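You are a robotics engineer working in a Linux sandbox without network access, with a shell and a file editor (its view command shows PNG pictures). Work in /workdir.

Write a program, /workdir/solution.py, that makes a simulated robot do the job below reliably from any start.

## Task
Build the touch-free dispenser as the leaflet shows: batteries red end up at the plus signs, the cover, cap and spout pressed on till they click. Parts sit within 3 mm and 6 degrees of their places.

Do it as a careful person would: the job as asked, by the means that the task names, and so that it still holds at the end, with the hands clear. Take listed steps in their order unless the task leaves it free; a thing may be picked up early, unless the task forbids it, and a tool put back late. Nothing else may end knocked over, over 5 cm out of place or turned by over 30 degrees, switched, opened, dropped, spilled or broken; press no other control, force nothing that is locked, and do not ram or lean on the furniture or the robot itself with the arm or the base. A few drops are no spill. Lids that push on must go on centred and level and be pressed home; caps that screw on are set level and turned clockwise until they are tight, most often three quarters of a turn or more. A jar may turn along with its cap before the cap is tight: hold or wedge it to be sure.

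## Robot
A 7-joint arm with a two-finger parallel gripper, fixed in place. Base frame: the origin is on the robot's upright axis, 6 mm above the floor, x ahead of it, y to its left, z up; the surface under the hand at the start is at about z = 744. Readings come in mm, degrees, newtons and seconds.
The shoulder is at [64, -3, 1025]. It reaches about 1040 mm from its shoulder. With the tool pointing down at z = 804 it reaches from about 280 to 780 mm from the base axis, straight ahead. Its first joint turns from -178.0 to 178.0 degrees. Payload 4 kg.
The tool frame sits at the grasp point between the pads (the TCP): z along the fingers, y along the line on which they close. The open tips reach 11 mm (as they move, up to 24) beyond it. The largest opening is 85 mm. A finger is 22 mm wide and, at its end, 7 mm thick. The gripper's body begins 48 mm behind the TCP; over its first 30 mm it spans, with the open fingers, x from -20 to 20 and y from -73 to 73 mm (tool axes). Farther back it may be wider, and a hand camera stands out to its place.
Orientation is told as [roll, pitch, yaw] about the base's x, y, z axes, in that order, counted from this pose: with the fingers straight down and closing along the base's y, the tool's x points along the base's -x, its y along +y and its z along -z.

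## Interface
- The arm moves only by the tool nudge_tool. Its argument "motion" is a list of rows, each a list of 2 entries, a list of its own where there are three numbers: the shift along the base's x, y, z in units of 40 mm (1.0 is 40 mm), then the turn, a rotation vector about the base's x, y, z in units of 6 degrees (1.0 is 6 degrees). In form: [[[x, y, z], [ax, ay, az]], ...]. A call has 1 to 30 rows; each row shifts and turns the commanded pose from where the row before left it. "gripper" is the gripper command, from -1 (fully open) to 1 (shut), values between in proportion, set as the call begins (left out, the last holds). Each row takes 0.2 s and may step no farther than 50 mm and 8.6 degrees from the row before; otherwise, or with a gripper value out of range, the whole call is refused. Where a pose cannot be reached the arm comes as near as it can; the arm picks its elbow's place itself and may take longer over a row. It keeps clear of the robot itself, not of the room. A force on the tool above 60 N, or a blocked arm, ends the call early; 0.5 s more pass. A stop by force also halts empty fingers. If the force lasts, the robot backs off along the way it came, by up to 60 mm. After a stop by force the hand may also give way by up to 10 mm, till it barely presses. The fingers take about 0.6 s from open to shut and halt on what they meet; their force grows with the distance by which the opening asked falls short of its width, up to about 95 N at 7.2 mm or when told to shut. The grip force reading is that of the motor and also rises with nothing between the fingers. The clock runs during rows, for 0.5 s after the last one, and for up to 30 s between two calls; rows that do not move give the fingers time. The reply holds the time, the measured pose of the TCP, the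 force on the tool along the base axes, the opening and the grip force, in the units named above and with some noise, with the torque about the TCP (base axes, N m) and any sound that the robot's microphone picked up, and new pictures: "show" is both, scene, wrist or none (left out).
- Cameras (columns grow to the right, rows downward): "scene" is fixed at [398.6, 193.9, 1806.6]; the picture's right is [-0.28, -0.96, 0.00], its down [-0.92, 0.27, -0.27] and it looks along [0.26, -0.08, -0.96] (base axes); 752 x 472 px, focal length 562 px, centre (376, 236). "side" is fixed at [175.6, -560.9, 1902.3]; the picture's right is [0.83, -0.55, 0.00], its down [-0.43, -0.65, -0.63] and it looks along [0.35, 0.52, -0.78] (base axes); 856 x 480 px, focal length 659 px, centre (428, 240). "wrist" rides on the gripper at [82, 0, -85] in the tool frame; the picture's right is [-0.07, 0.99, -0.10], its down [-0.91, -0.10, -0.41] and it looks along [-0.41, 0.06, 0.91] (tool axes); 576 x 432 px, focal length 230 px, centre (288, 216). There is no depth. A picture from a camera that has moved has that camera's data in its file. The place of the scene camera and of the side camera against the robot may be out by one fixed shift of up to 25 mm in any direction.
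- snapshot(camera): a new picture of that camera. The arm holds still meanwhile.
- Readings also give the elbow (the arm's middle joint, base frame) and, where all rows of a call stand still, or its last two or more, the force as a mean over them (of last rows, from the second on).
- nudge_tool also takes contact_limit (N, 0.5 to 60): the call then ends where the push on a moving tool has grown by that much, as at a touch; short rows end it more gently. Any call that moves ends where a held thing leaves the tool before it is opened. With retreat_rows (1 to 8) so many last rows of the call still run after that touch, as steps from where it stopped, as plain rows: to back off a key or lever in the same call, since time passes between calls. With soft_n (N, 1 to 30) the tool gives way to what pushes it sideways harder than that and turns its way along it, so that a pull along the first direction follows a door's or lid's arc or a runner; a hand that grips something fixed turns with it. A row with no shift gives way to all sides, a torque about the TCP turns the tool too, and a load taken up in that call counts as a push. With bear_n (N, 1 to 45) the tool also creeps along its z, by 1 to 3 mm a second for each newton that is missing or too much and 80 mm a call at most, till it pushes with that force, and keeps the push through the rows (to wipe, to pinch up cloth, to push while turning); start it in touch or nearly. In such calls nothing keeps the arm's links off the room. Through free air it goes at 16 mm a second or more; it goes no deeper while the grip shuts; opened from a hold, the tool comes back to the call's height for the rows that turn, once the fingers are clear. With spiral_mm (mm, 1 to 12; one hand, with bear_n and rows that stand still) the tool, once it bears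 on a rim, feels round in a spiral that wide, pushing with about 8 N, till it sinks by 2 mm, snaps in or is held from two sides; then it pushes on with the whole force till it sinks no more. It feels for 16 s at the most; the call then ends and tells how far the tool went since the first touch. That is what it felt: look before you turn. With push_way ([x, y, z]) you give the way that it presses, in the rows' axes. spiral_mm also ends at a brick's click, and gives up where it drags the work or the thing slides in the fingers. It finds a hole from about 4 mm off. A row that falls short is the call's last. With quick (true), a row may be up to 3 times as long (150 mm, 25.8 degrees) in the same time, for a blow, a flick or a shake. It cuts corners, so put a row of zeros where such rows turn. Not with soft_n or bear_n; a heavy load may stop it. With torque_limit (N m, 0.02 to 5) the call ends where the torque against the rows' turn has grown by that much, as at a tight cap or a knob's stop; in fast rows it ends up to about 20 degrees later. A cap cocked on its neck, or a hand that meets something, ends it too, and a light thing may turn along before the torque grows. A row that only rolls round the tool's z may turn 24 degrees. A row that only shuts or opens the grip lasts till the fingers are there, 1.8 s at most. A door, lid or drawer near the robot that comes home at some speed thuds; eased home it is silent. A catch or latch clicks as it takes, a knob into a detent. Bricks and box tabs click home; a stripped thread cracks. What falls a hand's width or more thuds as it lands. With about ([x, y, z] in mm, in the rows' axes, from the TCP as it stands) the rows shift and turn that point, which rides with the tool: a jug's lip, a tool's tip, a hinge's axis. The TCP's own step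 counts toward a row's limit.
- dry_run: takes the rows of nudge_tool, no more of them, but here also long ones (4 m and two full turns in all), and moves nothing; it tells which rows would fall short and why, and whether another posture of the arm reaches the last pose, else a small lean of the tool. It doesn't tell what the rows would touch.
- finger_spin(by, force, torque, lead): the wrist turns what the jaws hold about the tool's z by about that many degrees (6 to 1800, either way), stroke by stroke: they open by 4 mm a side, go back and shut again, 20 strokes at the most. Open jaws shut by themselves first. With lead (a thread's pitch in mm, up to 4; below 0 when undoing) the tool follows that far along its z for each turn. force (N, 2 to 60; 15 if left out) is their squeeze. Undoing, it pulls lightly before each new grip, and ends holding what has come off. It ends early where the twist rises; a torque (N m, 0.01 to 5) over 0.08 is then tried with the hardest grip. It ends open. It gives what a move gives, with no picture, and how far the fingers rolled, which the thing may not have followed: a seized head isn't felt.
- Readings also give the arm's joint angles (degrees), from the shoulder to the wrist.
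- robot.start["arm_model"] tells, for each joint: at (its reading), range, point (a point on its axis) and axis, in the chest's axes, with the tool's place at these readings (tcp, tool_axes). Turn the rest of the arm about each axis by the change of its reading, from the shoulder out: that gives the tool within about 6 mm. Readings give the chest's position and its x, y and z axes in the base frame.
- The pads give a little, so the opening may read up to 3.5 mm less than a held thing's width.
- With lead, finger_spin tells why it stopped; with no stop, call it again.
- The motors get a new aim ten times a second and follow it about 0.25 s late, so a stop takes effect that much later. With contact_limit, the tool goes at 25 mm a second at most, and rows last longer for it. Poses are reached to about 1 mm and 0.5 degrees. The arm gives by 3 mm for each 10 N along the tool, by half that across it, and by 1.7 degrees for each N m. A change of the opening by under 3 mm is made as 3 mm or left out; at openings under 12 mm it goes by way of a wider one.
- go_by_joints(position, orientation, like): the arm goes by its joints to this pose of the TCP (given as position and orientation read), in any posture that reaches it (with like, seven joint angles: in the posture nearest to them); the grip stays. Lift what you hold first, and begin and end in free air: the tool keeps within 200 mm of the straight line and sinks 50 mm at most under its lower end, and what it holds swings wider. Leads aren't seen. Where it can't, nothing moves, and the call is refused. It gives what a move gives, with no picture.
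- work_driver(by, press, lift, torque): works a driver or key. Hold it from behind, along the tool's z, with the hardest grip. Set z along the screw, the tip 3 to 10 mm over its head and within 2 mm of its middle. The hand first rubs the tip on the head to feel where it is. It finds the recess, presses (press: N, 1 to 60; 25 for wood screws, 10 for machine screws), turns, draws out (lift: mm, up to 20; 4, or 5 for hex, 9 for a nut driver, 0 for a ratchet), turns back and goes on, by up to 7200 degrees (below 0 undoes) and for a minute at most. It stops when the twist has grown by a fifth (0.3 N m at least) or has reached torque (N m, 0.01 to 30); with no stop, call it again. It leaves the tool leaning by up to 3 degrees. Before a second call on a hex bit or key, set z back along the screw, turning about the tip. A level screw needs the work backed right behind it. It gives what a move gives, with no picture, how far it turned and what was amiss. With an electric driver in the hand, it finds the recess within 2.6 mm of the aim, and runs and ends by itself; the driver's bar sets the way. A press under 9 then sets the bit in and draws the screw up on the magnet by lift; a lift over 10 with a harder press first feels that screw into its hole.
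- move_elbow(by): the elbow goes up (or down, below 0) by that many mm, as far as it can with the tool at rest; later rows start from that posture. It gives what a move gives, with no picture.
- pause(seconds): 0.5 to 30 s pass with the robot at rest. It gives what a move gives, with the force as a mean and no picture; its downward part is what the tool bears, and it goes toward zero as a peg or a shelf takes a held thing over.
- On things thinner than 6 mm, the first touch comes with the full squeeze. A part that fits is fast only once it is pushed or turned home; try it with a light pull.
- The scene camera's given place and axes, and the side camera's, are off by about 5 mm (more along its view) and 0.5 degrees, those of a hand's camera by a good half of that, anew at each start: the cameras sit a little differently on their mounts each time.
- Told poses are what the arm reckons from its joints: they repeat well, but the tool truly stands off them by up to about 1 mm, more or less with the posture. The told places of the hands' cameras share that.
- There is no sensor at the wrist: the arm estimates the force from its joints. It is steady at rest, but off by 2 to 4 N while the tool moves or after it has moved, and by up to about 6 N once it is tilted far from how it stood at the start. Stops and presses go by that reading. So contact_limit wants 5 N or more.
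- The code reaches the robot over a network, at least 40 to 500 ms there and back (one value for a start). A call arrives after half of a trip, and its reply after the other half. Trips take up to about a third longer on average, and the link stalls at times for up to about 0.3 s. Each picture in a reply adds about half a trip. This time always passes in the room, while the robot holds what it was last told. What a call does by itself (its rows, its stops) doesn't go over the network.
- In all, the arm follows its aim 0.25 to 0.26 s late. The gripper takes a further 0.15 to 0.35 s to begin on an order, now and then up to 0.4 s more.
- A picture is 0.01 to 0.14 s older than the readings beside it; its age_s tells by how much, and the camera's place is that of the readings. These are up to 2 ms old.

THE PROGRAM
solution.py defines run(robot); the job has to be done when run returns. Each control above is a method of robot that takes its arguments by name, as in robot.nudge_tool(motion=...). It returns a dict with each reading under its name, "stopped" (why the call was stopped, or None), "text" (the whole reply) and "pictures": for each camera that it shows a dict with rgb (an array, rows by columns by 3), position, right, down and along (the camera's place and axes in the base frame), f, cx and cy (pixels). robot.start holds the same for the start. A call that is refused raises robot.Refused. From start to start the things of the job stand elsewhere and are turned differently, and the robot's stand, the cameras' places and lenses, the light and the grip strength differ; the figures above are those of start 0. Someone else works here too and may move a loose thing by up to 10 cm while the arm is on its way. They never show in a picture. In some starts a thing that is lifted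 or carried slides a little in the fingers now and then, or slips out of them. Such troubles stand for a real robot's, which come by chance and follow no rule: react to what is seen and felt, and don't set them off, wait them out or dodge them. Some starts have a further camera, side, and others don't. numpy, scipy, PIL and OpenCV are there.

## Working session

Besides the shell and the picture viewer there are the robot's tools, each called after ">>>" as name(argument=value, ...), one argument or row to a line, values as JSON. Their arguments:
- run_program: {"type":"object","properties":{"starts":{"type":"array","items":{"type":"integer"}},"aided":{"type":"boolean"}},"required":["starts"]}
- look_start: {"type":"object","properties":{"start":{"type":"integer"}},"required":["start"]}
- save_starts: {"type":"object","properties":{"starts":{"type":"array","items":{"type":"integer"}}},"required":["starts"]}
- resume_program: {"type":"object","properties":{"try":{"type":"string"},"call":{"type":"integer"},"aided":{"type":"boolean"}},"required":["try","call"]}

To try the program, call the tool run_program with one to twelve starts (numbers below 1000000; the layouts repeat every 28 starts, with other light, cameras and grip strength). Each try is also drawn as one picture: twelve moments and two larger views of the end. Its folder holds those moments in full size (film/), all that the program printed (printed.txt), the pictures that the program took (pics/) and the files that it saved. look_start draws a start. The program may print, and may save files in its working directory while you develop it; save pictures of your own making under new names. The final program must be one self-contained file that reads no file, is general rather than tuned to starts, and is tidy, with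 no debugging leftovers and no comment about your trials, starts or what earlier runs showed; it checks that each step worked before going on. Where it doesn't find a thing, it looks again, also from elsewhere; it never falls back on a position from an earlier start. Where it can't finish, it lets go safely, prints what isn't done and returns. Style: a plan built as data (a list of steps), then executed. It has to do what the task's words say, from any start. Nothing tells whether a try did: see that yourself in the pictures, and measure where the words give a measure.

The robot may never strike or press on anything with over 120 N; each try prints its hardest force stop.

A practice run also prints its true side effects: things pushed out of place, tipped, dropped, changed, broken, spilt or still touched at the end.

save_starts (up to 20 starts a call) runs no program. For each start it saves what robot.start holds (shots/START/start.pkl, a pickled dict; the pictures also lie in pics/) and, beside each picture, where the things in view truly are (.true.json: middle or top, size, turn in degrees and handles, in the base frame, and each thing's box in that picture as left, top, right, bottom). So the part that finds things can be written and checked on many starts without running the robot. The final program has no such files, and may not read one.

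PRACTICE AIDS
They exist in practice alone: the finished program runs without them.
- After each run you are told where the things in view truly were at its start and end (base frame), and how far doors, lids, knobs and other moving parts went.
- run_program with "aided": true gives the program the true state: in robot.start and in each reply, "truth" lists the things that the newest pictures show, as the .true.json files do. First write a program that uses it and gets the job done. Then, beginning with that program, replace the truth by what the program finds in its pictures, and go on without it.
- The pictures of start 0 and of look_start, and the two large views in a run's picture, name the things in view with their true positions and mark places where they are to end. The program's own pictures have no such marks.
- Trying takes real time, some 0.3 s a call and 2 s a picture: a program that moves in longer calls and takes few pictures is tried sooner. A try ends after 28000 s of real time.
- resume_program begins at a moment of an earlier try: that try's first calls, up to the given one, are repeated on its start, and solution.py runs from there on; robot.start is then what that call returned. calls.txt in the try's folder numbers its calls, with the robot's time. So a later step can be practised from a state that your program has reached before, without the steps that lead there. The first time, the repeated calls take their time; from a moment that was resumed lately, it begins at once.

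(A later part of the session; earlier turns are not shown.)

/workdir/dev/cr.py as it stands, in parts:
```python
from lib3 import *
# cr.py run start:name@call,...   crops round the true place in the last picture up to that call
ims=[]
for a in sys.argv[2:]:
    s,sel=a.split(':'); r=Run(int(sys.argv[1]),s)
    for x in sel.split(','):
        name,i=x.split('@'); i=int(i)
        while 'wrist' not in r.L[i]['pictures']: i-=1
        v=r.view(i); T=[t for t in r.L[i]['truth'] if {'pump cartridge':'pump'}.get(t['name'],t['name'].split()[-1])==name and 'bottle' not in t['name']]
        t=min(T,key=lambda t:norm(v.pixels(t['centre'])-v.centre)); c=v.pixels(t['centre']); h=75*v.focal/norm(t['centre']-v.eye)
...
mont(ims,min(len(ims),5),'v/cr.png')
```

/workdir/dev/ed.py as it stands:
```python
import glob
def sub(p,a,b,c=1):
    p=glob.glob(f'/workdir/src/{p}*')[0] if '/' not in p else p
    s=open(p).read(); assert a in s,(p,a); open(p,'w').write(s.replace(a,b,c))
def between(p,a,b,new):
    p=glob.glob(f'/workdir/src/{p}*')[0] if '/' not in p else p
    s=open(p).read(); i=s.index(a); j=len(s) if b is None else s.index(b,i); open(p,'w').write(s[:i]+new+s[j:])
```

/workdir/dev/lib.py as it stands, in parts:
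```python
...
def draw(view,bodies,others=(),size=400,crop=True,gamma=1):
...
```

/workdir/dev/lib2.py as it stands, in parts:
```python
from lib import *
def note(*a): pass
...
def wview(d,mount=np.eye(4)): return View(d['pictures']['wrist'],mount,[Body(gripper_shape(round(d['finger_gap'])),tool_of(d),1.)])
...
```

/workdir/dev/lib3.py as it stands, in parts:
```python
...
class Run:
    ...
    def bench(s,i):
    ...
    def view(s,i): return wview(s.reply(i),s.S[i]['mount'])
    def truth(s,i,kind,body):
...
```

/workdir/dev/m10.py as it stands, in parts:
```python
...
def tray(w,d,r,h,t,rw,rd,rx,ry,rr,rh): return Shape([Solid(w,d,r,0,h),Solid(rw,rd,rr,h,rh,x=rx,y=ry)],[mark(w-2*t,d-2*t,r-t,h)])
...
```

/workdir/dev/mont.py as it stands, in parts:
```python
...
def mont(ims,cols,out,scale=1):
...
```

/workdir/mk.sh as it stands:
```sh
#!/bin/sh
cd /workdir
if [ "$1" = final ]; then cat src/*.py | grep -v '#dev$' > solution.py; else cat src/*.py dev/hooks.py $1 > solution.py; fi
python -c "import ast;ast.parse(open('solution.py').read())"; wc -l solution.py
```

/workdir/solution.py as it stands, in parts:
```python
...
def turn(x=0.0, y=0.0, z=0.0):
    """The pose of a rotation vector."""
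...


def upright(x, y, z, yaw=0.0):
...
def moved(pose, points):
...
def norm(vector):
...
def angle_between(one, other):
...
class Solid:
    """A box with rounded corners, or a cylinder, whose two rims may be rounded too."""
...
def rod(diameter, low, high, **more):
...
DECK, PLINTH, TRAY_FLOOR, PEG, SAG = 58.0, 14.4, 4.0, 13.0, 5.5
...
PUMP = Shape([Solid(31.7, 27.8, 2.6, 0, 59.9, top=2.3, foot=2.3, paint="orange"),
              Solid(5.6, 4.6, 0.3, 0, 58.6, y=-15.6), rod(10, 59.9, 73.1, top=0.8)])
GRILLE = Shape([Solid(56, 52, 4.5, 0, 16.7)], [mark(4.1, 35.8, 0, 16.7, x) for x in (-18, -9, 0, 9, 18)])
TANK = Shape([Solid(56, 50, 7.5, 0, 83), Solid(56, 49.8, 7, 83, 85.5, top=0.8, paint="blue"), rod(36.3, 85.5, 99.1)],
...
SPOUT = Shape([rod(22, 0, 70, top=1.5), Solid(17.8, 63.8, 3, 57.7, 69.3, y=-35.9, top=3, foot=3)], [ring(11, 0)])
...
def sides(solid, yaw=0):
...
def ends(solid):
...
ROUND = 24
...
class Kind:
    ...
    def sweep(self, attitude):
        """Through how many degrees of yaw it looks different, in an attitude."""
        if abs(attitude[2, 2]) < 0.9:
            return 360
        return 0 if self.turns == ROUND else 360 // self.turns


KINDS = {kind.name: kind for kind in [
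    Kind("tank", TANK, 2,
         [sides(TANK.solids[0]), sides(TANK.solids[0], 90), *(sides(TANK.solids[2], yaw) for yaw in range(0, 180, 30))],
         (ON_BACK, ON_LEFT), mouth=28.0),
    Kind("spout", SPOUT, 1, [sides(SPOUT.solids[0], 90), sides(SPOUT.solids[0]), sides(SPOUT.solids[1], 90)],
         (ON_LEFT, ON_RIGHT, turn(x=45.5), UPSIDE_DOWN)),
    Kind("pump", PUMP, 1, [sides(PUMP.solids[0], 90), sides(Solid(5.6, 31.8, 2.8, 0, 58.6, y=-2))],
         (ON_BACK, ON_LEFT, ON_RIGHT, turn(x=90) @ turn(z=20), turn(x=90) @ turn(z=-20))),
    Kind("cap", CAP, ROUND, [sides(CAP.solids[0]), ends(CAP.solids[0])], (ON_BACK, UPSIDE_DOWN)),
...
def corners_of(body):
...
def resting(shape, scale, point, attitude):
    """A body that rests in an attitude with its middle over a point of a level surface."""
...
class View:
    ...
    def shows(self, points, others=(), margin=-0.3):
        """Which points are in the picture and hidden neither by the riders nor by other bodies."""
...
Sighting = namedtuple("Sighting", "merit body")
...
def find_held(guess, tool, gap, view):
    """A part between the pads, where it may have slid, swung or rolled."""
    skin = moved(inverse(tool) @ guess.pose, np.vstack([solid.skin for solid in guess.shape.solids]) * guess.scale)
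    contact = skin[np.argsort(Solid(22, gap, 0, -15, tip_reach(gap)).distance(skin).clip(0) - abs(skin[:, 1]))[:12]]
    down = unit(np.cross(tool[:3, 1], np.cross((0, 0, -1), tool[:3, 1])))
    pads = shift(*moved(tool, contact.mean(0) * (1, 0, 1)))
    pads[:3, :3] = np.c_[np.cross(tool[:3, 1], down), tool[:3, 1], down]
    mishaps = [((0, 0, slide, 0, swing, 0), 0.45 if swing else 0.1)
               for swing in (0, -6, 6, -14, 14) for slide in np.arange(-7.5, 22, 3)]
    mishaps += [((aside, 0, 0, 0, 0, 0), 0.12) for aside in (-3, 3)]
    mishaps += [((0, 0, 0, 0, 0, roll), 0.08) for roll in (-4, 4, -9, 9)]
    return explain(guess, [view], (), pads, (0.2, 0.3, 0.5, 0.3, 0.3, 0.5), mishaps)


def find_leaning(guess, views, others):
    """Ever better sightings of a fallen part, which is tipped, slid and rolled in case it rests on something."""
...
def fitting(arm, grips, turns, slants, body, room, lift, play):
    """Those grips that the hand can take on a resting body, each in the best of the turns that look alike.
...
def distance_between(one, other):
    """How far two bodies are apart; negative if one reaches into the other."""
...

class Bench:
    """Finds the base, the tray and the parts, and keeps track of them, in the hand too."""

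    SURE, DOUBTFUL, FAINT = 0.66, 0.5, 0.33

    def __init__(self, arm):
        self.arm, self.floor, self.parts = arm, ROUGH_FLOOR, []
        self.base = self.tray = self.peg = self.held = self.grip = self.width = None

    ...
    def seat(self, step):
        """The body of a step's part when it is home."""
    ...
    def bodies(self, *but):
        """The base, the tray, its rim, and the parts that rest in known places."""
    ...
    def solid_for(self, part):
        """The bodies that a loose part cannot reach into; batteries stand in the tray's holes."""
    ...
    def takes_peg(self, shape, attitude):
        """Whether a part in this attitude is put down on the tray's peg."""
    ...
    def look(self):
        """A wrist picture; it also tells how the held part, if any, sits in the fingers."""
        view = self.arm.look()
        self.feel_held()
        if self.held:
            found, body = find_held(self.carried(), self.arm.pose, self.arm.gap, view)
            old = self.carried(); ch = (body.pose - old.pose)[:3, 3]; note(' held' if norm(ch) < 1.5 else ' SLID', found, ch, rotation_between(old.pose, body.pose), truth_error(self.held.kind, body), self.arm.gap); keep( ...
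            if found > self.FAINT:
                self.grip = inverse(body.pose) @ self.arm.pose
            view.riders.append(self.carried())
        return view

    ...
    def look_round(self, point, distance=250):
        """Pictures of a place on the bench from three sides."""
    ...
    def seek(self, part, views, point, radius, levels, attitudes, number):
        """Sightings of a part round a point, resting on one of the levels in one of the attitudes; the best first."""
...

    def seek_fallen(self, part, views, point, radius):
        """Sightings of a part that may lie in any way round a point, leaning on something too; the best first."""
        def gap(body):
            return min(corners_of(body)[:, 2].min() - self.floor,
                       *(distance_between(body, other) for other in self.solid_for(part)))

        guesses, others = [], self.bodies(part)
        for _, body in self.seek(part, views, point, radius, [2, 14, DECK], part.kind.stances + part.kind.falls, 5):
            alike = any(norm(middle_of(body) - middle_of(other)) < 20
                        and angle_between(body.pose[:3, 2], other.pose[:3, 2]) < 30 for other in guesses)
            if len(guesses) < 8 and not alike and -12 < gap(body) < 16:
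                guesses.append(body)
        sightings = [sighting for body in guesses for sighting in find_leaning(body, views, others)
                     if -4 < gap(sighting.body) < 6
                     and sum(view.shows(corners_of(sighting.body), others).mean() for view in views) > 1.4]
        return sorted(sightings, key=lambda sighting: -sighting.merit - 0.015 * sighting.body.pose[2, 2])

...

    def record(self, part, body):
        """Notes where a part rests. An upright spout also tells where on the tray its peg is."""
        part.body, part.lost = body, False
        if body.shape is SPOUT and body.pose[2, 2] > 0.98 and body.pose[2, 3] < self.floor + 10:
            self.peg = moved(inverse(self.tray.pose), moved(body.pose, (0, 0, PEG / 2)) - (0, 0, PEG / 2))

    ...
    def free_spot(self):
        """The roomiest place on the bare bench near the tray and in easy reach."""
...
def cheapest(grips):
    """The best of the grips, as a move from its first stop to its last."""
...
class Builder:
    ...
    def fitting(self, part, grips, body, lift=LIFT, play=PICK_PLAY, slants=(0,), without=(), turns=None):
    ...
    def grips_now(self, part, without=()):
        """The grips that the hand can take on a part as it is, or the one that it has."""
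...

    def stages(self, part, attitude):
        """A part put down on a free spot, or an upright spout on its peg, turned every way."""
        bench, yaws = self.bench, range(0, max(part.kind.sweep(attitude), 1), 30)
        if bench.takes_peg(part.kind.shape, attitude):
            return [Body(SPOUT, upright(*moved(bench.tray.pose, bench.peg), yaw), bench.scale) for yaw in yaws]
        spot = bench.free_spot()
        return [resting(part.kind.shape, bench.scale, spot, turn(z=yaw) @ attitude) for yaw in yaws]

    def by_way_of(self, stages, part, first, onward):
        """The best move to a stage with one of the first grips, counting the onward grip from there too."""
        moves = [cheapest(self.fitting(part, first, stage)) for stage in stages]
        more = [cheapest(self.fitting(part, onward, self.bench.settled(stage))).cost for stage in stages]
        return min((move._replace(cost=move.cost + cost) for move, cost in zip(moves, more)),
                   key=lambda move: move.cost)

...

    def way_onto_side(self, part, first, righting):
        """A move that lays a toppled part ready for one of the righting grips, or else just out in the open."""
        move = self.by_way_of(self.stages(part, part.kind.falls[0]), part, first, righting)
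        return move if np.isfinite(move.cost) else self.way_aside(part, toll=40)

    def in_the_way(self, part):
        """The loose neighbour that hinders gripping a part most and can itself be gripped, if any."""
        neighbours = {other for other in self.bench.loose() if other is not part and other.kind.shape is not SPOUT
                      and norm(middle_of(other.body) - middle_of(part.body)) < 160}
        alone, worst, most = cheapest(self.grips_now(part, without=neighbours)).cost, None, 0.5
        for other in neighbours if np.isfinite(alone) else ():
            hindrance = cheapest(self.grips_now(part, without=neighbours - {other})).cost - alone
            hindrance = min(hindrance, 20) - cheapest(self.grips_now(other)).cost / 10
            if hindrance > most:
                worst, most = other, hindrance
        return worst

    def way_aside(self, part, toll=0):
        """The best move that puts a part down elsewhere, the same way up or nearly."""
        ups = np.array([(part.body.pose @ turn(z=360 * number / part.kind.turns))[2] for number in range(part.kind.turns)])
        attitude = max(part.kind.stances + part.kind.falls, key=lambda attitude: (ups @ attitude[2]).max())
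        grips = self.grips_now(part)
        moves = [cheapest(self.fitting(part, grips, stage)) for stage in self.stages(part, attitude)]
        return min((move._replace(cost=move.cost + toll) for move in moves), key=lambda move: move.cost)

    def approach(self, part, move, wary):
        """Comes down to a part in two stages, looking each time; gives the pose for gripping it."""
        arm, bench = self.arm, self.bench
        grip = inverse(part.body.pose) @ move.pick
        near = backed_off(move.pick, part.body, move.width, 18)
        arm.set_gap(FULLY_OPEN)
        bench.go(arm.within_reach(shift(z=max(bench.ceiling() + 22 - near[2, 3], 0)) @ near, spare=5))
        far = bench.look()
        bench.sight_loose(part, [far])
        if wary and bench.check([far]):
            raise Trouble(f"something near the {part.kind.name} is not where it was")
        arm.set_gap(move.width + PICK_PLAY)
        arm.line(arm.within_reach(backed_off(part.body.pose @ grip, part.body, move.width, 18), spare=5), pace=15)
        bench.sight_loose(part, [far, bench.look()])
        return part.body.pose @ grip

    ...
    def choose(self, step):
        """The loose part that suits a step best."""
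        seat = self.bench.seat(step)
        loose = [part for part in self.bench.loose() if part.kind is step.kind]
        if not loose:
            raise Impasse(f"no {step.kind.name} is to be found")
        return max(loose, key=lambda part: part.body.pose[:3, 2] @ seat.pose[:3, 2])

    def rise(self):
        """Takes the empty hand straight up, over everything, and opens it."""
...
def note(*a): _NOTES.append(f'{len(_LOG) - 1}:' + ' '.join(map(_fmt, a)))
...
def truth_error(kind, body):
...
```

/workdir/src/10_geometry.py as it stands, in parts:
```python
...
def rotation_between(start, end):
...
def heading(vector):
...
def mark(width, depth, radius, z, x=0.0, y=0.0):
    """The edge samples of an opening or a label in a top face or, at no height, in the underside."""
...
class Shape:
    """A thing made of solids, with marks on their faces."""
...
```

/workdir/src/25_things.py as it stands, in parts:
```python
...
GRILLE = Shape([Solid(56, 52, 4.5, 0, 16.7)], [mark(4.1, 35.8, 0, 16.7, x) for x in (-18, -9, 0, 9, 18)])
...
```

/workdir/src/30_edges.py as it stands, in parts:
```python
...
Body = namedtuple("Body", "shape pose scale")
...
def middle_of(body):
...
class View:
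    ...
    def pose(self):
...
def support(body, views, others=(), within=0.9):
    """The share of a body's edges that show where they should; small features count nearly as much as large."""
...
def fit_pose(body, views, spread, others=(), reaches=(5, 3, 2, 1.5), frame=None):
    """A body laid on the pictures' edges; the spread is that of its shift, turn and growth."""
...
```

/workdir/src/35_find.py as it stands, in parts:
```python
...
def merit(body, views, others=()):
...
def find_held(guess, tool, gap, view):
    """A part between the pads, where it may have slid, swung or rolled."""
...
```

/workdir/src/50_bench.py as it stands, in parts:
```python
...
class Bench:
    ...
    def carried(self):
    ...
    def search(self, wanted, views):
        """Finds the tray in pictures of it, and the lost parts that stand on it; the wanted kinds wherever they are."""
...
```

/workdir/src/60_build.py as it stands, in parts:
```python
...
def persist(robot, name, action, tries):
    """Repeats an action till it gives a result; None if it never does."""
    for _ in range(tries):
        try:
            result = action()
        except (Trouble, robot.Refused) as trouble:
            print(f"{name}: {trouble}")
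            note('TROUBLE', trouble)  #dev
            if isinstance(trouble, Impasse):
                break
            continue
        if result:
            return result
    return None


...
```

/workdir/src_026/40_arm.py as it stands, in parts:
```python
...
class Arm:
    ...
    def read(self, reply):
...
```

>>> run_program(
  starts=[27,30,35],
  aided=true,
)

```text
start 27: the program ran to its end; ended at 2274 s after 593 calls; force stops 0; side effects: td pump was dropped, not set down; picture: runs/029_start27/film.png
truly, at the start (base frame, mm): dispenser base middle [623.0, -97.0, 773.0], turned 106.0 degrees; battery middle [620.0, 221.0, 773.0], turned -129.0 degrees; battery middle [624.0, 186.0, 773.0], turned -145.0 degrees; battery middle [627.0, 151.0, 773.0], turned -164.0 degrees; battery middle [630.0, 116.0, 773.0], turned 53.0 degrees; drip grille middle [773.0, 126.0, 756.0], turned -76.0 degrees; pump cartridge middle [695.0, 128.0, 785.0], turned -1.0 degrees; soap tank middle [785.0, 218.0, 798.0], turned 42.0 degrees; tank strainer middle [624.0, 42.0, 768.0], turned 123.0 degrees; battery cover middle [697.0, 206.0, 755.0], turned -84.0 degrees; tank cap middle [685.0, 53.0, 761.0], turned 100.0 degrees; dispenser spout middle [788.0, 71.0, 782.0], turned -85.0 degrees; dispenser parts tray middle [715.0, 147.0, 757.0], turned -85.0 degrees
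truly, at the end (base frame, mm): dispenser base middle [623.0, -96.0, 773.0], turned 106.0 degrees; battery middle [620.0, 221.0, 773.0], turned -129.0 degrees; battery middle [529.0, -95.0, 788.0], turned 141.0 degrees; battery middle [534.0, -113.0, 788.0], turned 151.0 degrees; battery middle [451.0, 248.0, 751.0], turned 41.0 degrees; drip grille middle [692.0, -76.0, 758.0], turned 107.0 degrees; pump cartridge middle [600.0, -28.0, 760.0], turned -77.0 degrees; soap tank middle [713.0, 212.0, 783.0], turned -3.0 degrees; tank strainer middle [479.0, 124.0, 764.0], turned -159.0 degrees; battery cover middle [683.0, 204.0, 755.0], turned -93.0 degrees; tank cap middle [682.0, 51.0, 761.0], turned 107.0 degrees; dispenser spout middle [788.0, 71.0, 782.0], turned -85.0 degrees; white spray button middle [728.0, 370.0, 853.0], slid to -0.0 (shut 0.0, open 5.0); spray hood middle [728.0, 370.0, 849.0], turned -16.0 degrees; spray top middle [728.0, 370.0, 797.0], turned -16.0 degrees; dispenser parts tray middle [715.0, 147.0, 757.0], turned -85.0 degrees
truly, parts that move: white spray button slides from 0 (shut) to 5 (open) mm: -0 at the start, -0 to -0 on the way, -0 at the end; blue spray button slides from 0 (shut) to 5 (open) mm: -0 at the start, -0 to -0 on the way, -0 at the end

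start 30: the program ran to its end; ended at 2447 s after 655 calls; force stops 0; side effects: none; picture: runs/029_start30/film.png
truly, at the start (base frame, mm): dispenser base middle [656.0, 0.0, 776.0], turned 45.0 degrees; battery middle [566.0, 338.0, 776.0], turned 170.0 degrees; battery middle [553.0, 300.0, 776.0], turned 145.0 degrees; battery middle [584.0, 274.0, 776.0], turned -7.0 degrees; battery middle [567.0, 241.0, 776.0], turned -117.0 degrees; drip grille middle [743.0, 290.0, 760.0], turned -161.0 degrees; pump cartridge middle [645.0, 247.0, 787.0], turned 177.0 degrees; soap tank middle [707.0, 360.0, 800.0], turned -48.0 degrees; tank strainer middle [588.0, 192.0, 771.0], turned 132.0 degrees; battery cover middle [637.0, 301.0, 758.0], turned -11.0 degrees; tank cap middle [665.0, 198.0, 764.0], turned -163.0 degrees; dispenser spout middle [749.0, 226.0, 785.0], turned -75.0 degrees; dispenser parts tray middle [667.0, 285.0, 760.0], turned -75.0 degrees
truly, at the end (base frame, mm): dispenser base middle [656.0, 0.0, 776.0], turned 45.0 degrees; battery middle [589.0, 55.0, 790.0], turned -146.0 degrees; battery middle [614.0, 81.0, 790.0], turned -170.0 degrees; battery middle [601.0, 68.0, 790.0], turned -156.0 degrees; battery middle [576.0, 43.0, 790.0], turned -146.0 degrees; drip grille middle [458.0, 66.0, 756.0], turned -16.0 degrees; pump cartridge middle [665.0, -8.0, 805.0], turned 45.0 degrees; soap tank middle [619.0, 317.0, 792.0], turned 15.0 degrees; tank strainer middle [585.0, 197.0, 771.0], turned 134.0 degrees; battery cover middle [595.0, 62.0, 812.0], turned -135.0 degrees; tank cap middle [668.0, 199.0, 764.0], turned -165.0 degrees; dispenser spout middle [746.0, -95.0, 789.0], turned 44.0 degrees;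 dispenser parts tray middle [667.0, 285.0, 760.0], turned -75.0 degrees; white spray button middle [760.0, 495.0, 857.0], slid to -0.0 (shut 0.0, open 5.0); spray hood middle [760.0, 495.0, 853.0], turned -40.0 degrees; spray top middle [760.0, 495.0, 800.0], turned -40.0 degrees
truly, parts that move: white spray button slides from 0 (shut) to 5 (open) mm: -0 at the start, -0 to -0 on the way, -0 at the end; blue spray button slides from 0 (shut) to 5 (open) mm: -0 at the start, -0 to -0 on the way, -0 at the end

start 35: the program ran to its end; ended at 3025 s after 874 calls; force stops 0; side effects: none; picture: runs/029_start35/film.png
truly, at the start (base frame, mm): dispenser base middle [627.0, 144.0, 772.0], turned -27.0 degrees; battery middle [478.0, 467.0, 773.0], turned -166.0 degrees; battery middle [487.0, 433.0, 773.0], turned -23.0 degrees; battery middle [496.0, 399.0, 773.0], turned -106.0 degrees; battery middle [482.0, 364.0, 773.0], turned 164.0 degrees; drip grille middle [667.0, 410.0, 755.0], turned -149.0 degrees; pump cartridge middle [572.0, 381.0, 784.0], turned 121.0 degrees; soap tank middle [639.0, 509.0, 798.0], turned 117.0 degrees; tank strainer middle [518.0, 329.0, 767.0], turned -95.0 degrees; battery cover middle [560.0, 443.0, 754.0], turned -23.0 degrees; tank cap middle [573.0, 310.0, 760.0], turned -167.0 degrees; dispenser spout middle [670.0, 347.0, 782.0], turned -75.0 degrees; dispenser parts tray middle [584.0, 410.0, 756.0], turned -75.0 degrees; jar lid middle [616.0, -33.0, 771.0], turned 2.0 degrees
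truly, at the end (base frame, mm): dispenser base middle [624.0, 145.0, 772.0], turned -28.0 degrees; battery middle [692.0, 212.0, 787.0], turned 167.0 degrees; battery middle [659.0, 229.0, 787.0], turned -51.0 degrees; battery middle [642.0, 238.0, 787.0], turned -134.0 degrees; battery middle [675.0, 221.0, 787.0], turned 79.0 degrees; drip grille middle [465.0, 170.0, 769.0], turned 30.0 degrees; pump cartridge middle [618.0, 134.0, 803.0], turned -28.0 degrees; soap tank middle [785.0, 265.0, 768.0], turned 96.0 degrees; tank strainer middle [367.0, 309.0, 763.0], turned -20.0 degrees; battery cover middle [667.0, 225.0, 810.0], turned -28.0 degrees; tank cap middle [576.0, 311.0, 760.0], turned -170.0 degrees; dispenser spout middle [605.0, 109.0, 864.0], turned -28.0 degrees; dosing cup middle [807.0, 167.0, 767.0], turned -14.0 degrees; jar lid middle [616.0, -33.0, 771.0], turned 2.0 degrees; travel jar middle [616.0, -33.0, 758.0], turned 2.0 degrees; sponge middle [781.0, -19.0, 759.0]
truly, parts that move: white spray button slides from 0 (shut) to 5 (open) mm: -0 at the start, -0 to -0 on the way, -0 at the end; blue spray button slides from 0 (shut) to 5 (open) mm: -0 at the start, -0 to -0 on the way, -0 at the end
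```

```bash
cd /workdir && cat > dev/dr.py <<'E'
import sys,re,glob
n=int(sys.argv[1])
for s in sys.argv[2:]:
    print('---',s); out=[]
    for l in open(f'runs/{n:03d}_start{s}/notes.txt'):
        l=l.strip(); i=l.split(':')[0]
        if 'EXAMINE' in l:
            m=re.search(r'\] \[(.*?)\] ([\d.]+) (T\[(.*?)\](.*))?',l)
            e=max(abs(float(v)) for v in m[4].split(',')) if m[4] else 99
            x=f'{i}:{"far" if m[1]!="30" else "near"} {m[2]}'+(' ph' if e>40 else f' e{e:.0f} '+re.search(r't\d+',m[5])[0]+f'/{float(l.split()[-2]):.0f}')
        elif ':==' in l: m=re.search(r'(\w+) ([\d.]+) (True|False) lean ([\d.]+)',l); x=f'{i}:{m[1]} c{float(m[2]):.0f}{"H" if m[3]=="True" else ""} l{float(m[4]):.0f}'
        elif 'DROPPED' in l: x=f'{i}:DROP {l.split()[2]} {l.split()[-1]}'
        elif 'TROUBLE' in l and 'practice' not in l: x=i+':!'+re.sub(r'.*TROUBLE (the \w+ )?(is )?','',l)
        elif 'Error' in l: x=l
        elif 'RESULT' in l:
            if len(out)>1 or 'None' in l: print(l.split('RESULT ')[1].upper(),' | '.join(out))
            out=[]; continue
        else: continue
        if not out or out[-1].split(':')[1]!=x.split(':')[1]: out.append(x)
    if out: print(' | '.join(out))
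E
python dev/dr.py 29 27 30 35
```

```text
--- 27
BATTERY 1 NONE 19:battery c4H l0 | 33:DROP seat t90 | 42:!not in its place | 56:far 0.81 e0 t90/91 | 63:near 0.84 e1 t90/89 | 63:battery c6H l0 | 82:!does not go in | 82:battery c2H l0 | 91:!does not go in | 91:battery c2H l1 | 100:!does not go in | 100:battery c2H l0 | 109:!does not go in | 109:battery c2H l1 | 111:!has swung in the fingers | 111:battery c2H l0 | 123:!does not go in | 123:battery c2H l2 | 134:!does not go in
BATTERY 2 NONE 140:!not in the fingers | 144:!cannot be gripped
BATTERY 3 TRUE 176:battery c19 l29 | 179:!not where it was | 194:far 0.86 e1 t90/88 | 201:near 0.83 e0 t90/88 | 205:battery c16 l34 | 218:DROP way t90 | 233:far 0.85 e2 t90/87 | 239:near 0.86 e1 t90/89 | 243:strainer c6 l1 | 267:battery c21 l23 | 285:battery c5H l0
COVER NONE 328:cover c4H l13 | 341:DROP low t0 | 355:far 0.95 ph | 362:near 0.60 ph | 369:far 0.79 ph | 375:near 0.59 ph | 382:far 0.91 ph | 389:near 0.73 ph | 389:!cannot be gripped
PUMP NONE 389:pump c0H l1 | 402:DROP way t90 | 417:far 0.91 e1 t90/91 | 424:near 0.99 e1 t90/91 | 424:!cannot be gripped
GRILLE TRUE 470:grille c6 l5 | 482:DROP way t0 | 497:far 0.97 e1 t0/0 | 504:near 0.97 e1 t0/1 | 504:grille c5H l5
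TANK NONE 522:tank c2H l13 | 534:DROP way t90 | 548:far 0.52 e5 t90/83 | 554:near 0.59 e9 t90/92 | 561:far 0.38 ph | 567:far 0.76 e3 t90/87 | 574:near 0.56 e8 t90/92 | 581:far 0.15 ph | 593:far 0.11 ph | 593:!no tank is to be found
--- 30
BATTERY 1 TRUE 19:battery c4H l0 | 32:DROP way t0 | 47:far 0.95 e2 t90/89 | 54:near 0.94 e1 t90/88 | 54:battery c4H l0
BATTERY 3 TRUE 96:battery c17 l40 | 109:DROP way t90 | 124:far 0.91 e2 t90/88 | 131:near 0.93 e2 t90/88 | 135:battery c17 l34 | 151:battery c4H l0
COVER TRUE 189:cover c3H l7 | 202:DROP way t90 | 217:far 0.95 e2 t90/91 | 224:near 0.93 e1 t90/88 | 232:cover c23 l25 | 253:cover c12 l36 | 270:cover c2H l0
PUMP TRUE 289:pump c0H l0 | 302:DROP way t90 | 317:far 0.91 e1 t90/90 | 324:near 0.93 e1 t90/91 | 332:pump c11 l1 | 351:pump c10 l48 | 368:pump c1H l0
GRILLE NONE 412:grille c9H l7 | 425:DROP way t180 | 441:far 0.90 e1 t180/177 | 448:near 0.89 e1 t180/180 | 456:grille c31 l18 | 478:grille c15 l36 | 497:!cannot be gripped
TANK NONE 497:tank c1H l13 | 511:DROP way t77 | 525:far 0.20 e6 t77/3 | 532:far 0.20 ph | 538:far 0.41 e7 t77/58 | 557:!no tank is to be found
SPOUT NONE 557:spout c1H l9 | 571:DROP seat t168 | 581:!not in its place | 595:far 0.49 ph | 601:near 0.51 ph | 608:far 0.75 e2 t168/168 | 615:near 0.44 e16 t168/1 | 634:far 0.61 ph | 641:near 0.58 ph | 648:far 0.47 ph | 655:near 0.58 ph | 655:!no spout is to be found
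--- 35
BATTERY 1 TRUE 19:battery c4H l0 | 32:DROP way t90 | 47:far 0.92 e1 t90/90 | 54:near 0.92 e1 t90/89 | 54:battery c4H l0
BATTERY 3 TRUE 100:battery c14 l3 | 113:DROP way t90 | 128:far 0.94 e1 t90/90 | 135:near 0.93 e1 t90/90 | 143:battery c14 l3 | 164:battery c18 l30 | 181:battery c4H l1
COVER TRUE 216:cover c1H l3 | 222:!not where it was | 230:cover c1H l2 | 242:DROP way t4 | 257:far 0.88 e1 t4/7 | 264:near 0.86 e1 t4/3 | 264:cover c1H l3
PUMP TRUE 291:pump c1H l0 | 304:DROP way t90 | 319:far 0.94 e2 t90/89 | 325:near 0.90 e1 t90/89 | 329:strainer c6 l1 | 356:pump c45 l1 | 386:pump c42 l7 | 414:pump c42 l6 | 434:pump c11 l42 | 451:pump c1H l0
GRILLE NONE 513:grille c7H l4 | 526:DROP way t14 | 541:far 0.95 e2 t14/167 | 548:near 0.98 e2 t14/167 | 556:grille c31 l13 | 568:!has swung in the fingers | 577:grille c19 l66 | 588:grille c13 l42 | 594:!not where it was | 610:far 0.88 ph | 616:near 0.89 ph | 621:grille c18 l26 | 623:!not where it was | 636:far 0.87 ph | 643:near 0.85 ph | 651:grille c23 l24 | 653:!not where it was | 668:far 0.88 ph | 675:near 0.79 ph | 679:grille c17 l32 | 682:!not where it was | 696:far 0.96 e1 t90/89 | 703:near 0.69 e0 t90/90 | 710:far 0.63 ph | 716:near 0.85 ph | 720:grille c15 l48 | 728:!not in the fingers
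TANK NONE 728:tank c2H l13 | 742:DROP way t90 | 757:far 0.81 e2 t90/89 | 764:near 0.49 e21 t90/93 | 771:far 0.47 e2 t90/92 | 777:near 0.47 e24 t90/94 | 783:far 0.75 e2 t90/89 | 790:near 0.47 e22 t90/90 | 803:far 0.07 ph | 809:far 0.44 ph | 816:near 0.08 ph | 816:!no tank is to be found
SPOUT TRUE 816:spout c1H l11 | 828:DROP low t44 | 843:far 0.78 e1 t44/46 | 850:near 0.87 e1 t44/44 | 850:spout c3H l20
```

```bash
cd /workdir && export OMP_NUM_THREADS=1 PYTHONPATH=$PYTHONPATH:dev && python dev/cr.py 29 27:battery@63,cover@347,pump@424 30:grille@448,grille@496,spout@615 35:grille@548,grille@703,pump@386,tank@764; grep EXAMINE runs/029_start27/notes.txt | grep cover | cut -c1-110; grep EXAMINE runs/029_start35/notes.txt | grep grille | cut -c1-110 | head -6; awk -F: '$1>=478 && $1<=497' runs/029_start30/notes.txt | cut -c1-130 | uniq | tail -8;  awk -F: '$1>=556 && $1<=594' runs/029_start35/notes.txt | grep -v 'grip \|lift\|down' | cut -c1-130
```

```text
355:EXAMINE cover [598.93 172.57 756.30] [230] 0.95 T[99.1,25.4,-1.3] y-0 t0 86.00 0.95
362:EXAMINE cover [596.42 173.51 761.94] [30] 0.60 T[101.6,24.5,-6.9] y-0 t0 9.67 0.60
369:EXAMINE cover [599.49 137.57 764.08] [230] 0.79 T[98.5,60.4,-9.1] y-1 t0 12.69 0.79
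375:EXAMINE cover [598.70 146.57 759.35] [30] 0.59 T[99.3,51.4,-4.3] y-0 t0 13.32 0.59
382:EXAMINE cover [600.70 166.54 756.79] [230] 0.91 T[97.3,31.5,-1.8] y-0 t0 87.86 0.91
389:EXAMINE cover [593.42 204.70 759.16] [30] 0.73 T[104.6,-6.7,-4.2] y-0 t0 14.06 0.73
541:EXAMINE grille [705.27 286.14 756.02] [230] 0.95 T[0.7,-0.1,2.0] y-0 t14 167.15 0.95
548:EXAMINE grille [705.20 286.32 755.71] [30] 0.98 T[0.8,-0.3,2.3] y-0 t14 166.86 0.98
610:EXAMINE grille [451.59 385.46 783.70] [230] 0.88 T[13.4,-215.5,-14.7] y-75 t90 92.28 0.88
616:EXAMINE grille [466.79 413.59 773.30] [30] 0.89 T[-1.8,-243.6,-4.3] y-4 t90 92.42 0.89
636:EXAMINE grille [633.44 262.79 839.38] [230] 0.87 T[-168.4,-92.8,-70.4] y45 t90 113.79 0.87
643:EXAMINE grille [638.36 293.23 769.78] [30] 0.85 T[-173.4,-123.2,-0.8] y-62 t90 91.66 0.85
486: down [-0.37 0.30 -0.27] False
487: grip -0.27 17.70 [0.55 0.57 -0.19]
488: grip -0.27 34.50 [0.16 0.93 -0.08]
489: lift [0.60 1.70 -1.80]
492: SLID 0.65 [-0.24 -0.51 -18.78] [-0.33 0.11 0.14] T[-0.5,0.1,19.1] y0 t0 54.70
497:TROUBLE the grille cannot be gripped
497:RESULT grille None
497:== tank tank 1.38 True lean 12.88 w 54.97 t 1558.80
556:spot [460.33 170.96 742.23] 100.04 92.56
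556:== grille grille 30.58 False lean 12.72 w 57.83 t 1576.60
558: look 0.99 [0.08 -1.11 -0.01] T[0.7,0.8,2.3] y-0 t14 
561: look 0.91 [-0.06 0.07 0.21] T[0.8,0.7,2.1] y0 t14 
568: held 0.72 [0.74 0.47 -0.15] [0.11 0.26 7.13] T[0.6,-0.6,0.9] y-0 t90 59.50
568:TROUBLE the grille has swung in the fingers
571: held 0.87 [-0.13 0.27 0.83] [0.16 -0.08 -1.20] T[0.1,-0.2,0.6] y0 t25 59.50
573: held 0.95 [0.12 -0.00 -0.45] [0.12 0.16 0.12] T[0.3,-0.1,0.7] y-0 t26 59.50
573:spot [498.33 182.96 742.23] 73.94 76.77
575: held 0.94 [0.12 0.32 -0.10] [0.07 0.11 -0.10] T[-0.1,-0.8,1.1] y-0 t25 59.50
577: held 0.92 [0.30 -0.12 -0.03] [0.05 0.12 0.10] T[0.7,-0.1,1.1] y-1 t25 59.50
577:spot [464.33 168.96 742.23] 100.29 93.29
577:== grille grille 18.67 False lean 65.80 w 57.83 t 1638.20
580: held 0.88 [-0.24 -0.03 -0.04] [0.37 0.18 0.09] T[-0.5,0.7,1.0] y-0 t90 59.50
588:spot [344.33 194.96 742.23] 94.12 93.88
588:== grille grille 13.22 False lean 41.78 w 57.83 t 1672.80
591: look 0.52 [-0.24 0.95 0.02] T[0.4,-0.2,0.8] y0 t90 
594: look 0.38 [-0.00 -0.03 0.65] T[0.4,-0.2,0.2] y0 t90 
594:TROUBLE the grille is not where it was
```

View /workdir/v/cr.png

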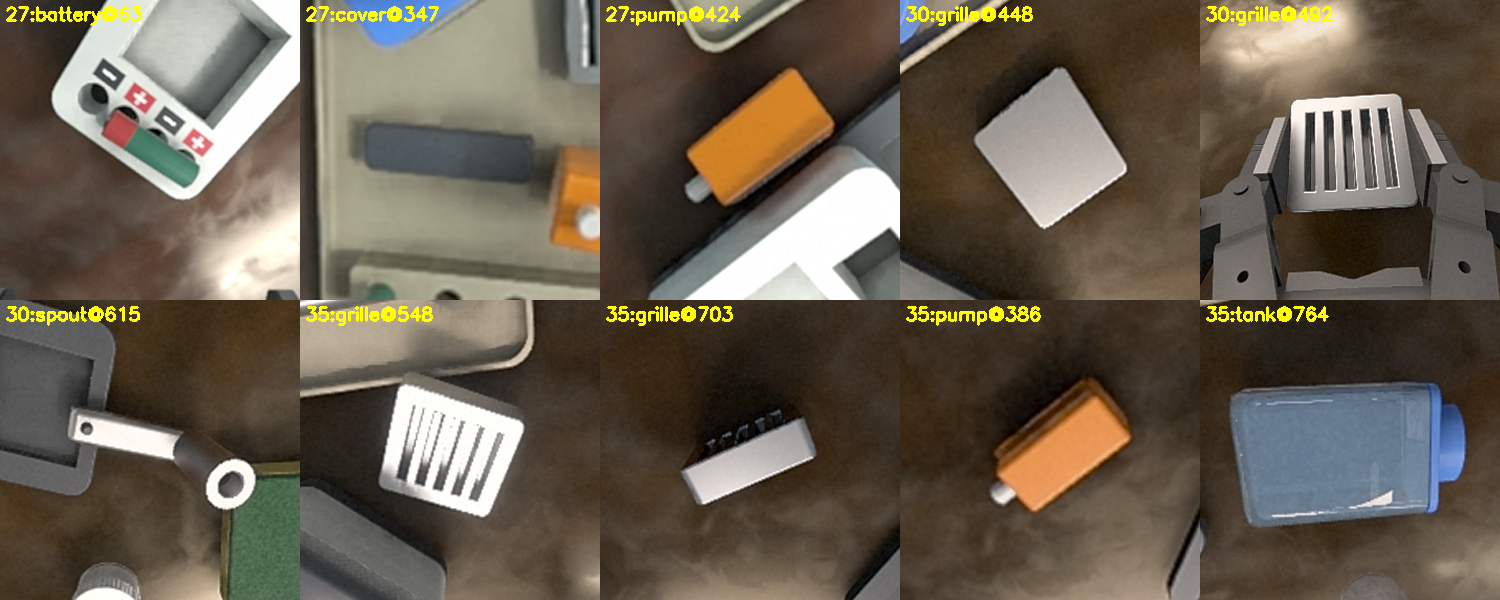

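```bash
cd /workdir && export OMP_NUM_THREADS=1 PYTHONPATH=$PYTHONPATH:dev && cat > /tmp/a.py <<'E'
from lib3 import *
r=Run(29,30); b=r.bench(492); v=r.view(492); g=b.carried(); t=r.truth(492,b.held.kind,g); print(t['centre']-middle_of(g),t['yaw'],heading(g.pose[:,0]),b.width,b.scale)
f,body=find_held(g,b.arm.pose,b.arm.gap,v); n=fit_pose(g,[v],(1,1,1,1,1,1),(),(5,3,2,1.5)); print(f,merit(g,[v]),merit(n,[v]),middle_of(n)-middle_of(g),rotation_between(g.pose,n.pose))
mont([draw(v,[x],size=380,crop=8,gamma=.8) for x in (g,n,body)],3,'v/kv.png')
E
python /tmp/a.py
```

```text
[-0.68 -0.38  0.3 ] -15.0 -15.23819637407658 54.97110729621197 0.9816269160037852
0.6462313011108125 0.5692251095535095 0.5745276537879347 [ 0.15 -0.33 -0.36] [-0.74  0.22  0.15]
```

View /workdir/v/kv.png

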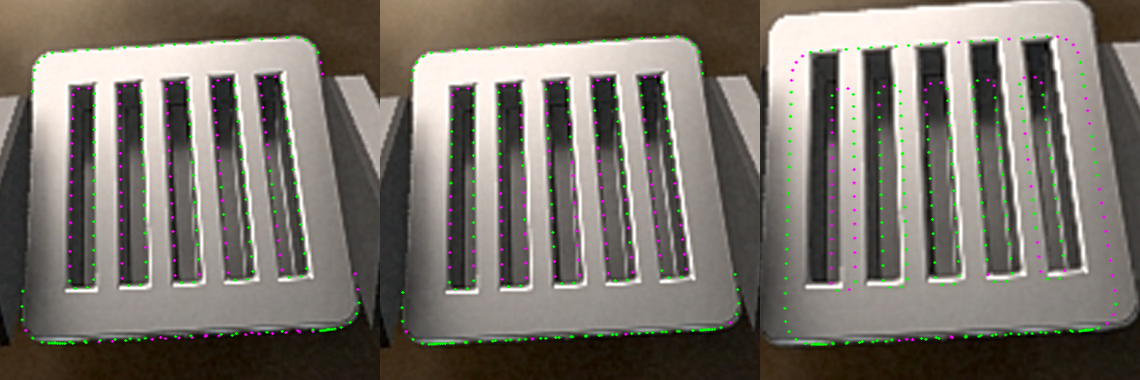

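```bash
cd /workdir && export OMP_NUM_THREADS=1 PYTHONPATH=$PYTHONPATH:dev && cat > /tmp/a.py <<'E'
from lib3 import *
C=[]
for d in sorted(glob.glob('runs/023_*')+glob.glob('runs/02[89]_*')+glob.glob('runs/018_*')):
    L=pickle.load(open(d+'/log.pkl','rb')); K=pickle.load(open(d+'/kept.pkl','rb')); N=open(d+'/notes.txt').read(); n=0
    for i,name,pose,k,m in K:
        if name==['grille'] and pose[2,2]>.99 and f'\n{i}: SLID' not in N and f'\n{i}:LOW' not in N and n<2 and 'wrist' in L[i]['pictures']:
            p=L[i]['pictures']['wrist']
            if np.ndim(p['rgb'])<3: p['rgb']=cv2.imdecode(p['rgb'],1)
            C.append((f'\n{i}: held' in N,wview(L[i],m),pose,k)); n+=1
r=Run(29,30); b=r.bench(492); C.append((True,r.view(492),b.carried().pose,b.scale))
H=np.array([c[0] for c in C]); print(H.sum(),len(H))
for w,l in [(4.1,35.8),(4.1,36.6),(4.4,36.2),(4.6,36.4),(4.8,36.6),(5.0,37)]:
    s=Shape(GRILLE.solids,[mark(w,l,0,16.7,x) for x in (-18,-9,0,9,18)])
    M=np.array([support(fit_pose(Body(s,pose,k),[v],(.3,.3,.5,.3,.3,.5),(),(2.5,1.5)),[v]) for h,v,pose,k in C])
    print(w,l,'held',M[H].mean().round(2),np.sort(M[H])[:4].round(2),M[-1].round(2),'seated',M[~H].mean().round(2),np.sort(M[~H])[:3].round(2))
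E
python /tmp/a.py; for k in battery cover pump grille tank strainer cap spout; do echo -n "$k: "; cat runs/023*/notes.txt runs/02[89]*/notes.txt | awk -v k=$k '/:==/{c=($0~ " "k" [0-9.]+ (True|False)")} c&&/: held/{print $3}' | sort -n | awk '{a[NR]=$1} END{print NR,a[1],a[2],a[3],a[4],"med",a[int(NR/2)]}'; done; grep -h SLID runs/02[89]*/notes.txt | cut -c1-120
```

```text
30 45
4.1 35.8 held 0.81 [0.41 0.55 0.59 0.66] 0.55 seated 0.75 [0.3  0.36 0.39]
4.1 36.6 held 0.81 [0.4  0.59 0.61 0.65] 0.59 seated 0.73 [0.3  0.36 0.38]
4.4 36.2 held 0.86 [0.44 0.65 0.67 0.68] 0.94 seated 0.76 [0.31 0.35 0.39]
4.6 36.4 held 0.85 [0.43 0.6  0.64 0.67] 0.98 seated 0.76 [0.32 0.36 0.38]
4.8 36.6 held 0.82 [0.44 0.56 0.58 0.63] 0.99 seated 0.75 [0.31 0.35 0.35]
5.0 37 held 0.79 [0.44 0.49 0.6  0.66] 0.97 seated 0.73 [0.33 0.35 0.36]
battery: 80 0.38 0.61 0.61 0.66 med 0.86
cover: 15 0.64 0.65 0.69 0.72 med 0.80
pump: 23 0.56 0.64 0.66 0.70 med 0.78
grille: 30 0.40 0.63 0.65 0.65 med 0.86
tank: 13 0.70 0.71 0.75 0.76 med 0.79
strainer: 13 0.81 0.81 0.82 0.83 med 0.84
cap: 18 0.65 0.72 0.77 0.79 med 0.90
spout: 14 0.47 0.61 0.66 0.73 med 0.79
321: SLID 0.39 [-0.16 -0.01 5.89] [0.07 0.16 0.05] T[-0.1,-1.8,-5.7] y64 t96 21.60
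363: SLID 0.69 [0.56 -0.38 -14.41] [-0.12 -0.12 1.15] T[0.7,1.4,12.6] y-1 t1 21.60
542: SLID 0.39 [-0.07 -0.04 -6.33] [0.12 -0.25 -0.00] T[-6.4,13.1,5.2] y0 t1 30.50
673: SLID 0.73 [-0.20 0.00 -3.40] [-0.04 -0.05 -0.09] T[0.6,-0.3,-1.2] y0 t3 54.00
147: SLID 0.75 [-1.41 0.68 -0.16] [-0.07 0.09 -0.05] T[0.1,-0.3,0.0] t2 13.60
492: SLID 0.65 [-0.24 -0.51 -18.78] [-0.33 0.11 0.14] T[-0.5,0.1,19.1] y0 t0 54.70
```

```bash
cd /workdir && export OMP_NUM_THREADS=1 PYTHONPATH=$PYTHONPATH:dev && cat > /tmp/e.py <<'E'
from ed import *
sub('25','mark(4.1, 35.8, 0, 16.7, x)','mark(4.5, 36.3, 0, 16.7, x)')
sub('25','''    Kind("spout", SPOUT, 1, [sides(SPOUT.solids[0], 90), sides(SPOUT.solids[0]), sides(SPOUT.solids[1], 90)],''',
'''    Kind("spout", SPOUT, 1,
         [sides(SPOUT.solids[0], 90), sides(SPOUT.solids[0]), sides(SPOUT.solids[1], 90), ends(SPOUT.solids[0])],''')
sub('25','''    Kind("pump", PUMP, 1, [sides(PUMP.solids[0], 90), sides(Solid(5.6, 31.8, 2.8, 0, 58.6, y=-2))],''',
'''    Kind("pump", PUMP, 1,
         [sides(PUMP.solids[0], 90), sides(Solid(5.6, 31.8, 2.8, 0, 58.6, y=-2)), ends(rod(10, 0, 73.1))],''')
sub('50','''            if found > self.FAINT:
                self.grip''','''            if found > self.DOUBTFUL - 0.05:
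                self.grip''')
sub('35','0.45 if swing else 0.1)','0.45 if swing else 0.1 + abs(slide) / 300)')
sub('50','class Bench:','''def distinct(sightings, tilt):
    """The sightings, less each whose body is near an earlier one's and tilted from it by no more than so much."""
    kept = []
    for found, body in sightings:
        if not any(norm(middle_of(body) - middle_of(other)) < 25
                   and angle_between(body.pose[:3, 2], other.pose[:3, 2]) <= tilt for _, other in kept):
            kept.append(Sighting(found, body))
    return kept


class Bench:''')
between('50','    def seek_fallen','    def record','''    def seek_fallen(self, part, views, point, radius, hints=()):
        """Sightings of a part that may lie in any way round a point, leaning on something too; the likeliest first.

        The grille's plain underside fits wherever its top does, so it is held to be upright more readily.
        """
        def gap(body):
            return min(corners_of(body)[:, 2].min() - self.floor,
                       *(distance_between(body, other) for other in self.solid_for(part)))

        def doubt(sighting):
            favour = 0.1 if part.kind.shape is GRILLE else 0.015
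            return norm((middle_of(sighting.body) - point)[:2]) / 1500 - favour * sighting.body.pose[2, 2] - sighting.merit

        others = self.bodies(part)
        level = self.seek(part, views, point, radius, [2, 14, DECK], part.kind.stances + part.kind.falls, 5)
        guesses = [body for _, body in distinct(sorted(level, key=doubt), 30) if -12 < gap(body) < 16]
        return sorted((Sighting(found, body) for guess in [*hints, *guesses][:8]
                       for found, body in find_leaning(guess, views, others) if -4 < gap(body) < 6
                       and sum(view.shows(corners_of(body), others).mean() for view in views) > 1.4), key=doubt)

    def hunt(self, part):
        """Seeks a part round where it was last, then all over the bench. Each find is checked from close by."""
        arm = self.arm
        places = [middle_of(body) for body in (part.body, self.base, self.tray)]
        places += [arm.shoulder + moved(turn(z=bearing), arm.facing) * 430 for bearing in (-35, 0, 35)]
        best = Sighting(0, None)
        for number, place in enumerate(places):
            for found, body in distinct(self.seek_fallen(part, self.look_round(place), place, 230), 180)[:3]:
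                if found > max(self.FAINT, best.merit - 0.1):
                    close = self.seek_fallen(part, self.look_round(middle_of(body), 190), middle_of(body), 50, [body])
                    if close: note('EXAMINE', part.kind.name, middle_of(close[0].body), [30], close[0].merit, truth_error(part.kind, close[0].body), angle_between(close[0].body.pose[:3, 2], (0, 0, 1)), found)  #dev
                    best = max([best, *close[:1]], key=lambda sighting: sighting.merit)
            if best.merit > self.SURE + 0.1 - 0.03 * number:
                self.record(part, best.body)
                return

''')
sub('60','''        """The loose part that suits a step best."""''','''        """The loose part that suits a step best. A fallen one goes first, as it may lie in the way."""''')
sub('60','part.body.pose[:3, 2] @ seat.pose[:3, 2])\n\n    def rise','part.body.pose[:3, 2] @ seat.pose[:3, 2] + 1.5 * part.fallen)\n\n    def rise')
between('60','    def way_onto_side','    def in_the_way','''    def way_onto_side(self, part, first, righting):
        """A move that lays a toppled part ready for one of the righting grips, or else just out in the open."""
        stages = self.stages(part, part.kind.falls[0], part.kind.rest_nearest(part.body.pose))
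        move = self.by_way_of(stages, part, first, righting)
        return move if np.isfinite(move.cost) else self.way_aside(part, toll=40)

''')
between('60','    def way_aside','    def approach','''    def way_aside(self, part, toll=0):
        """The best move that puts a part down elsewhere, the same way up or nearly."""
        grips, stages = self.grips_now(part), self.stages(part, part.kind.rest_nearest(part.body.pose))
        move = min((cheapest(self.fitting(part, grips, stage)) for stage in stages), key=lambda move: move.cost)
        return move._replace(cost=move.cost + toll)

''')
between('60','    def stages','    def by_way_of','''    def stages(self, part, *attitudes):
        """A part put down on a free spot, or an upright spout on its peg, turned every way."""
        bench = self.bench
        if bench.takes_peg(part.kind.shape, attitudes[0]):
            peg = moved(bench.tray.pose, bench.peg)
            return [Body(SPOUT, upright(*peg, yaw), bench.scale) for yaw in range(0, 360, 30)]
        spot = bench.free_spot()
        return [resting(part.kind.shape, bench.scale, spot, turn(z=yaw) @ attitude)
                for attitude in attitudes for yaw in range(0, max(part.kind.sweep(attitude), 1), 30)]

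''')
sub('25','''        return 0 if self.turns == ROUND else 360 // self.turns
''','''        return 0 if self.turns == ROUND else 360 // self.turns

    def rest_nearest(self, pose):
        """Of the attitudes in which it can rest, the one that is tilted least from a pose."""
        ups = np.array([(pose @ turn(z=360 * number / self.turns))[2, :3] for number in range(self.turns)])
        return max(self.stances + self.falls, key=lambda attitude: (ups @ attitude[2, :3]).max())
''')
E
python /tmp/e.py; ./mk.sh dev/t_drop.py; sed -i 's/print(f"{name}: {trouble}")/pass/' solution.py; python dev/hu2.py pump
```

```text
1881 solution.py
(28, 25, 'pump', 279, 200) 103s | 0.87 [-1, -1, 2] t56/56 | 0.80 [0, 9, 12] t131/56 | 0.46 [-10, 17, 19] t89/56
```

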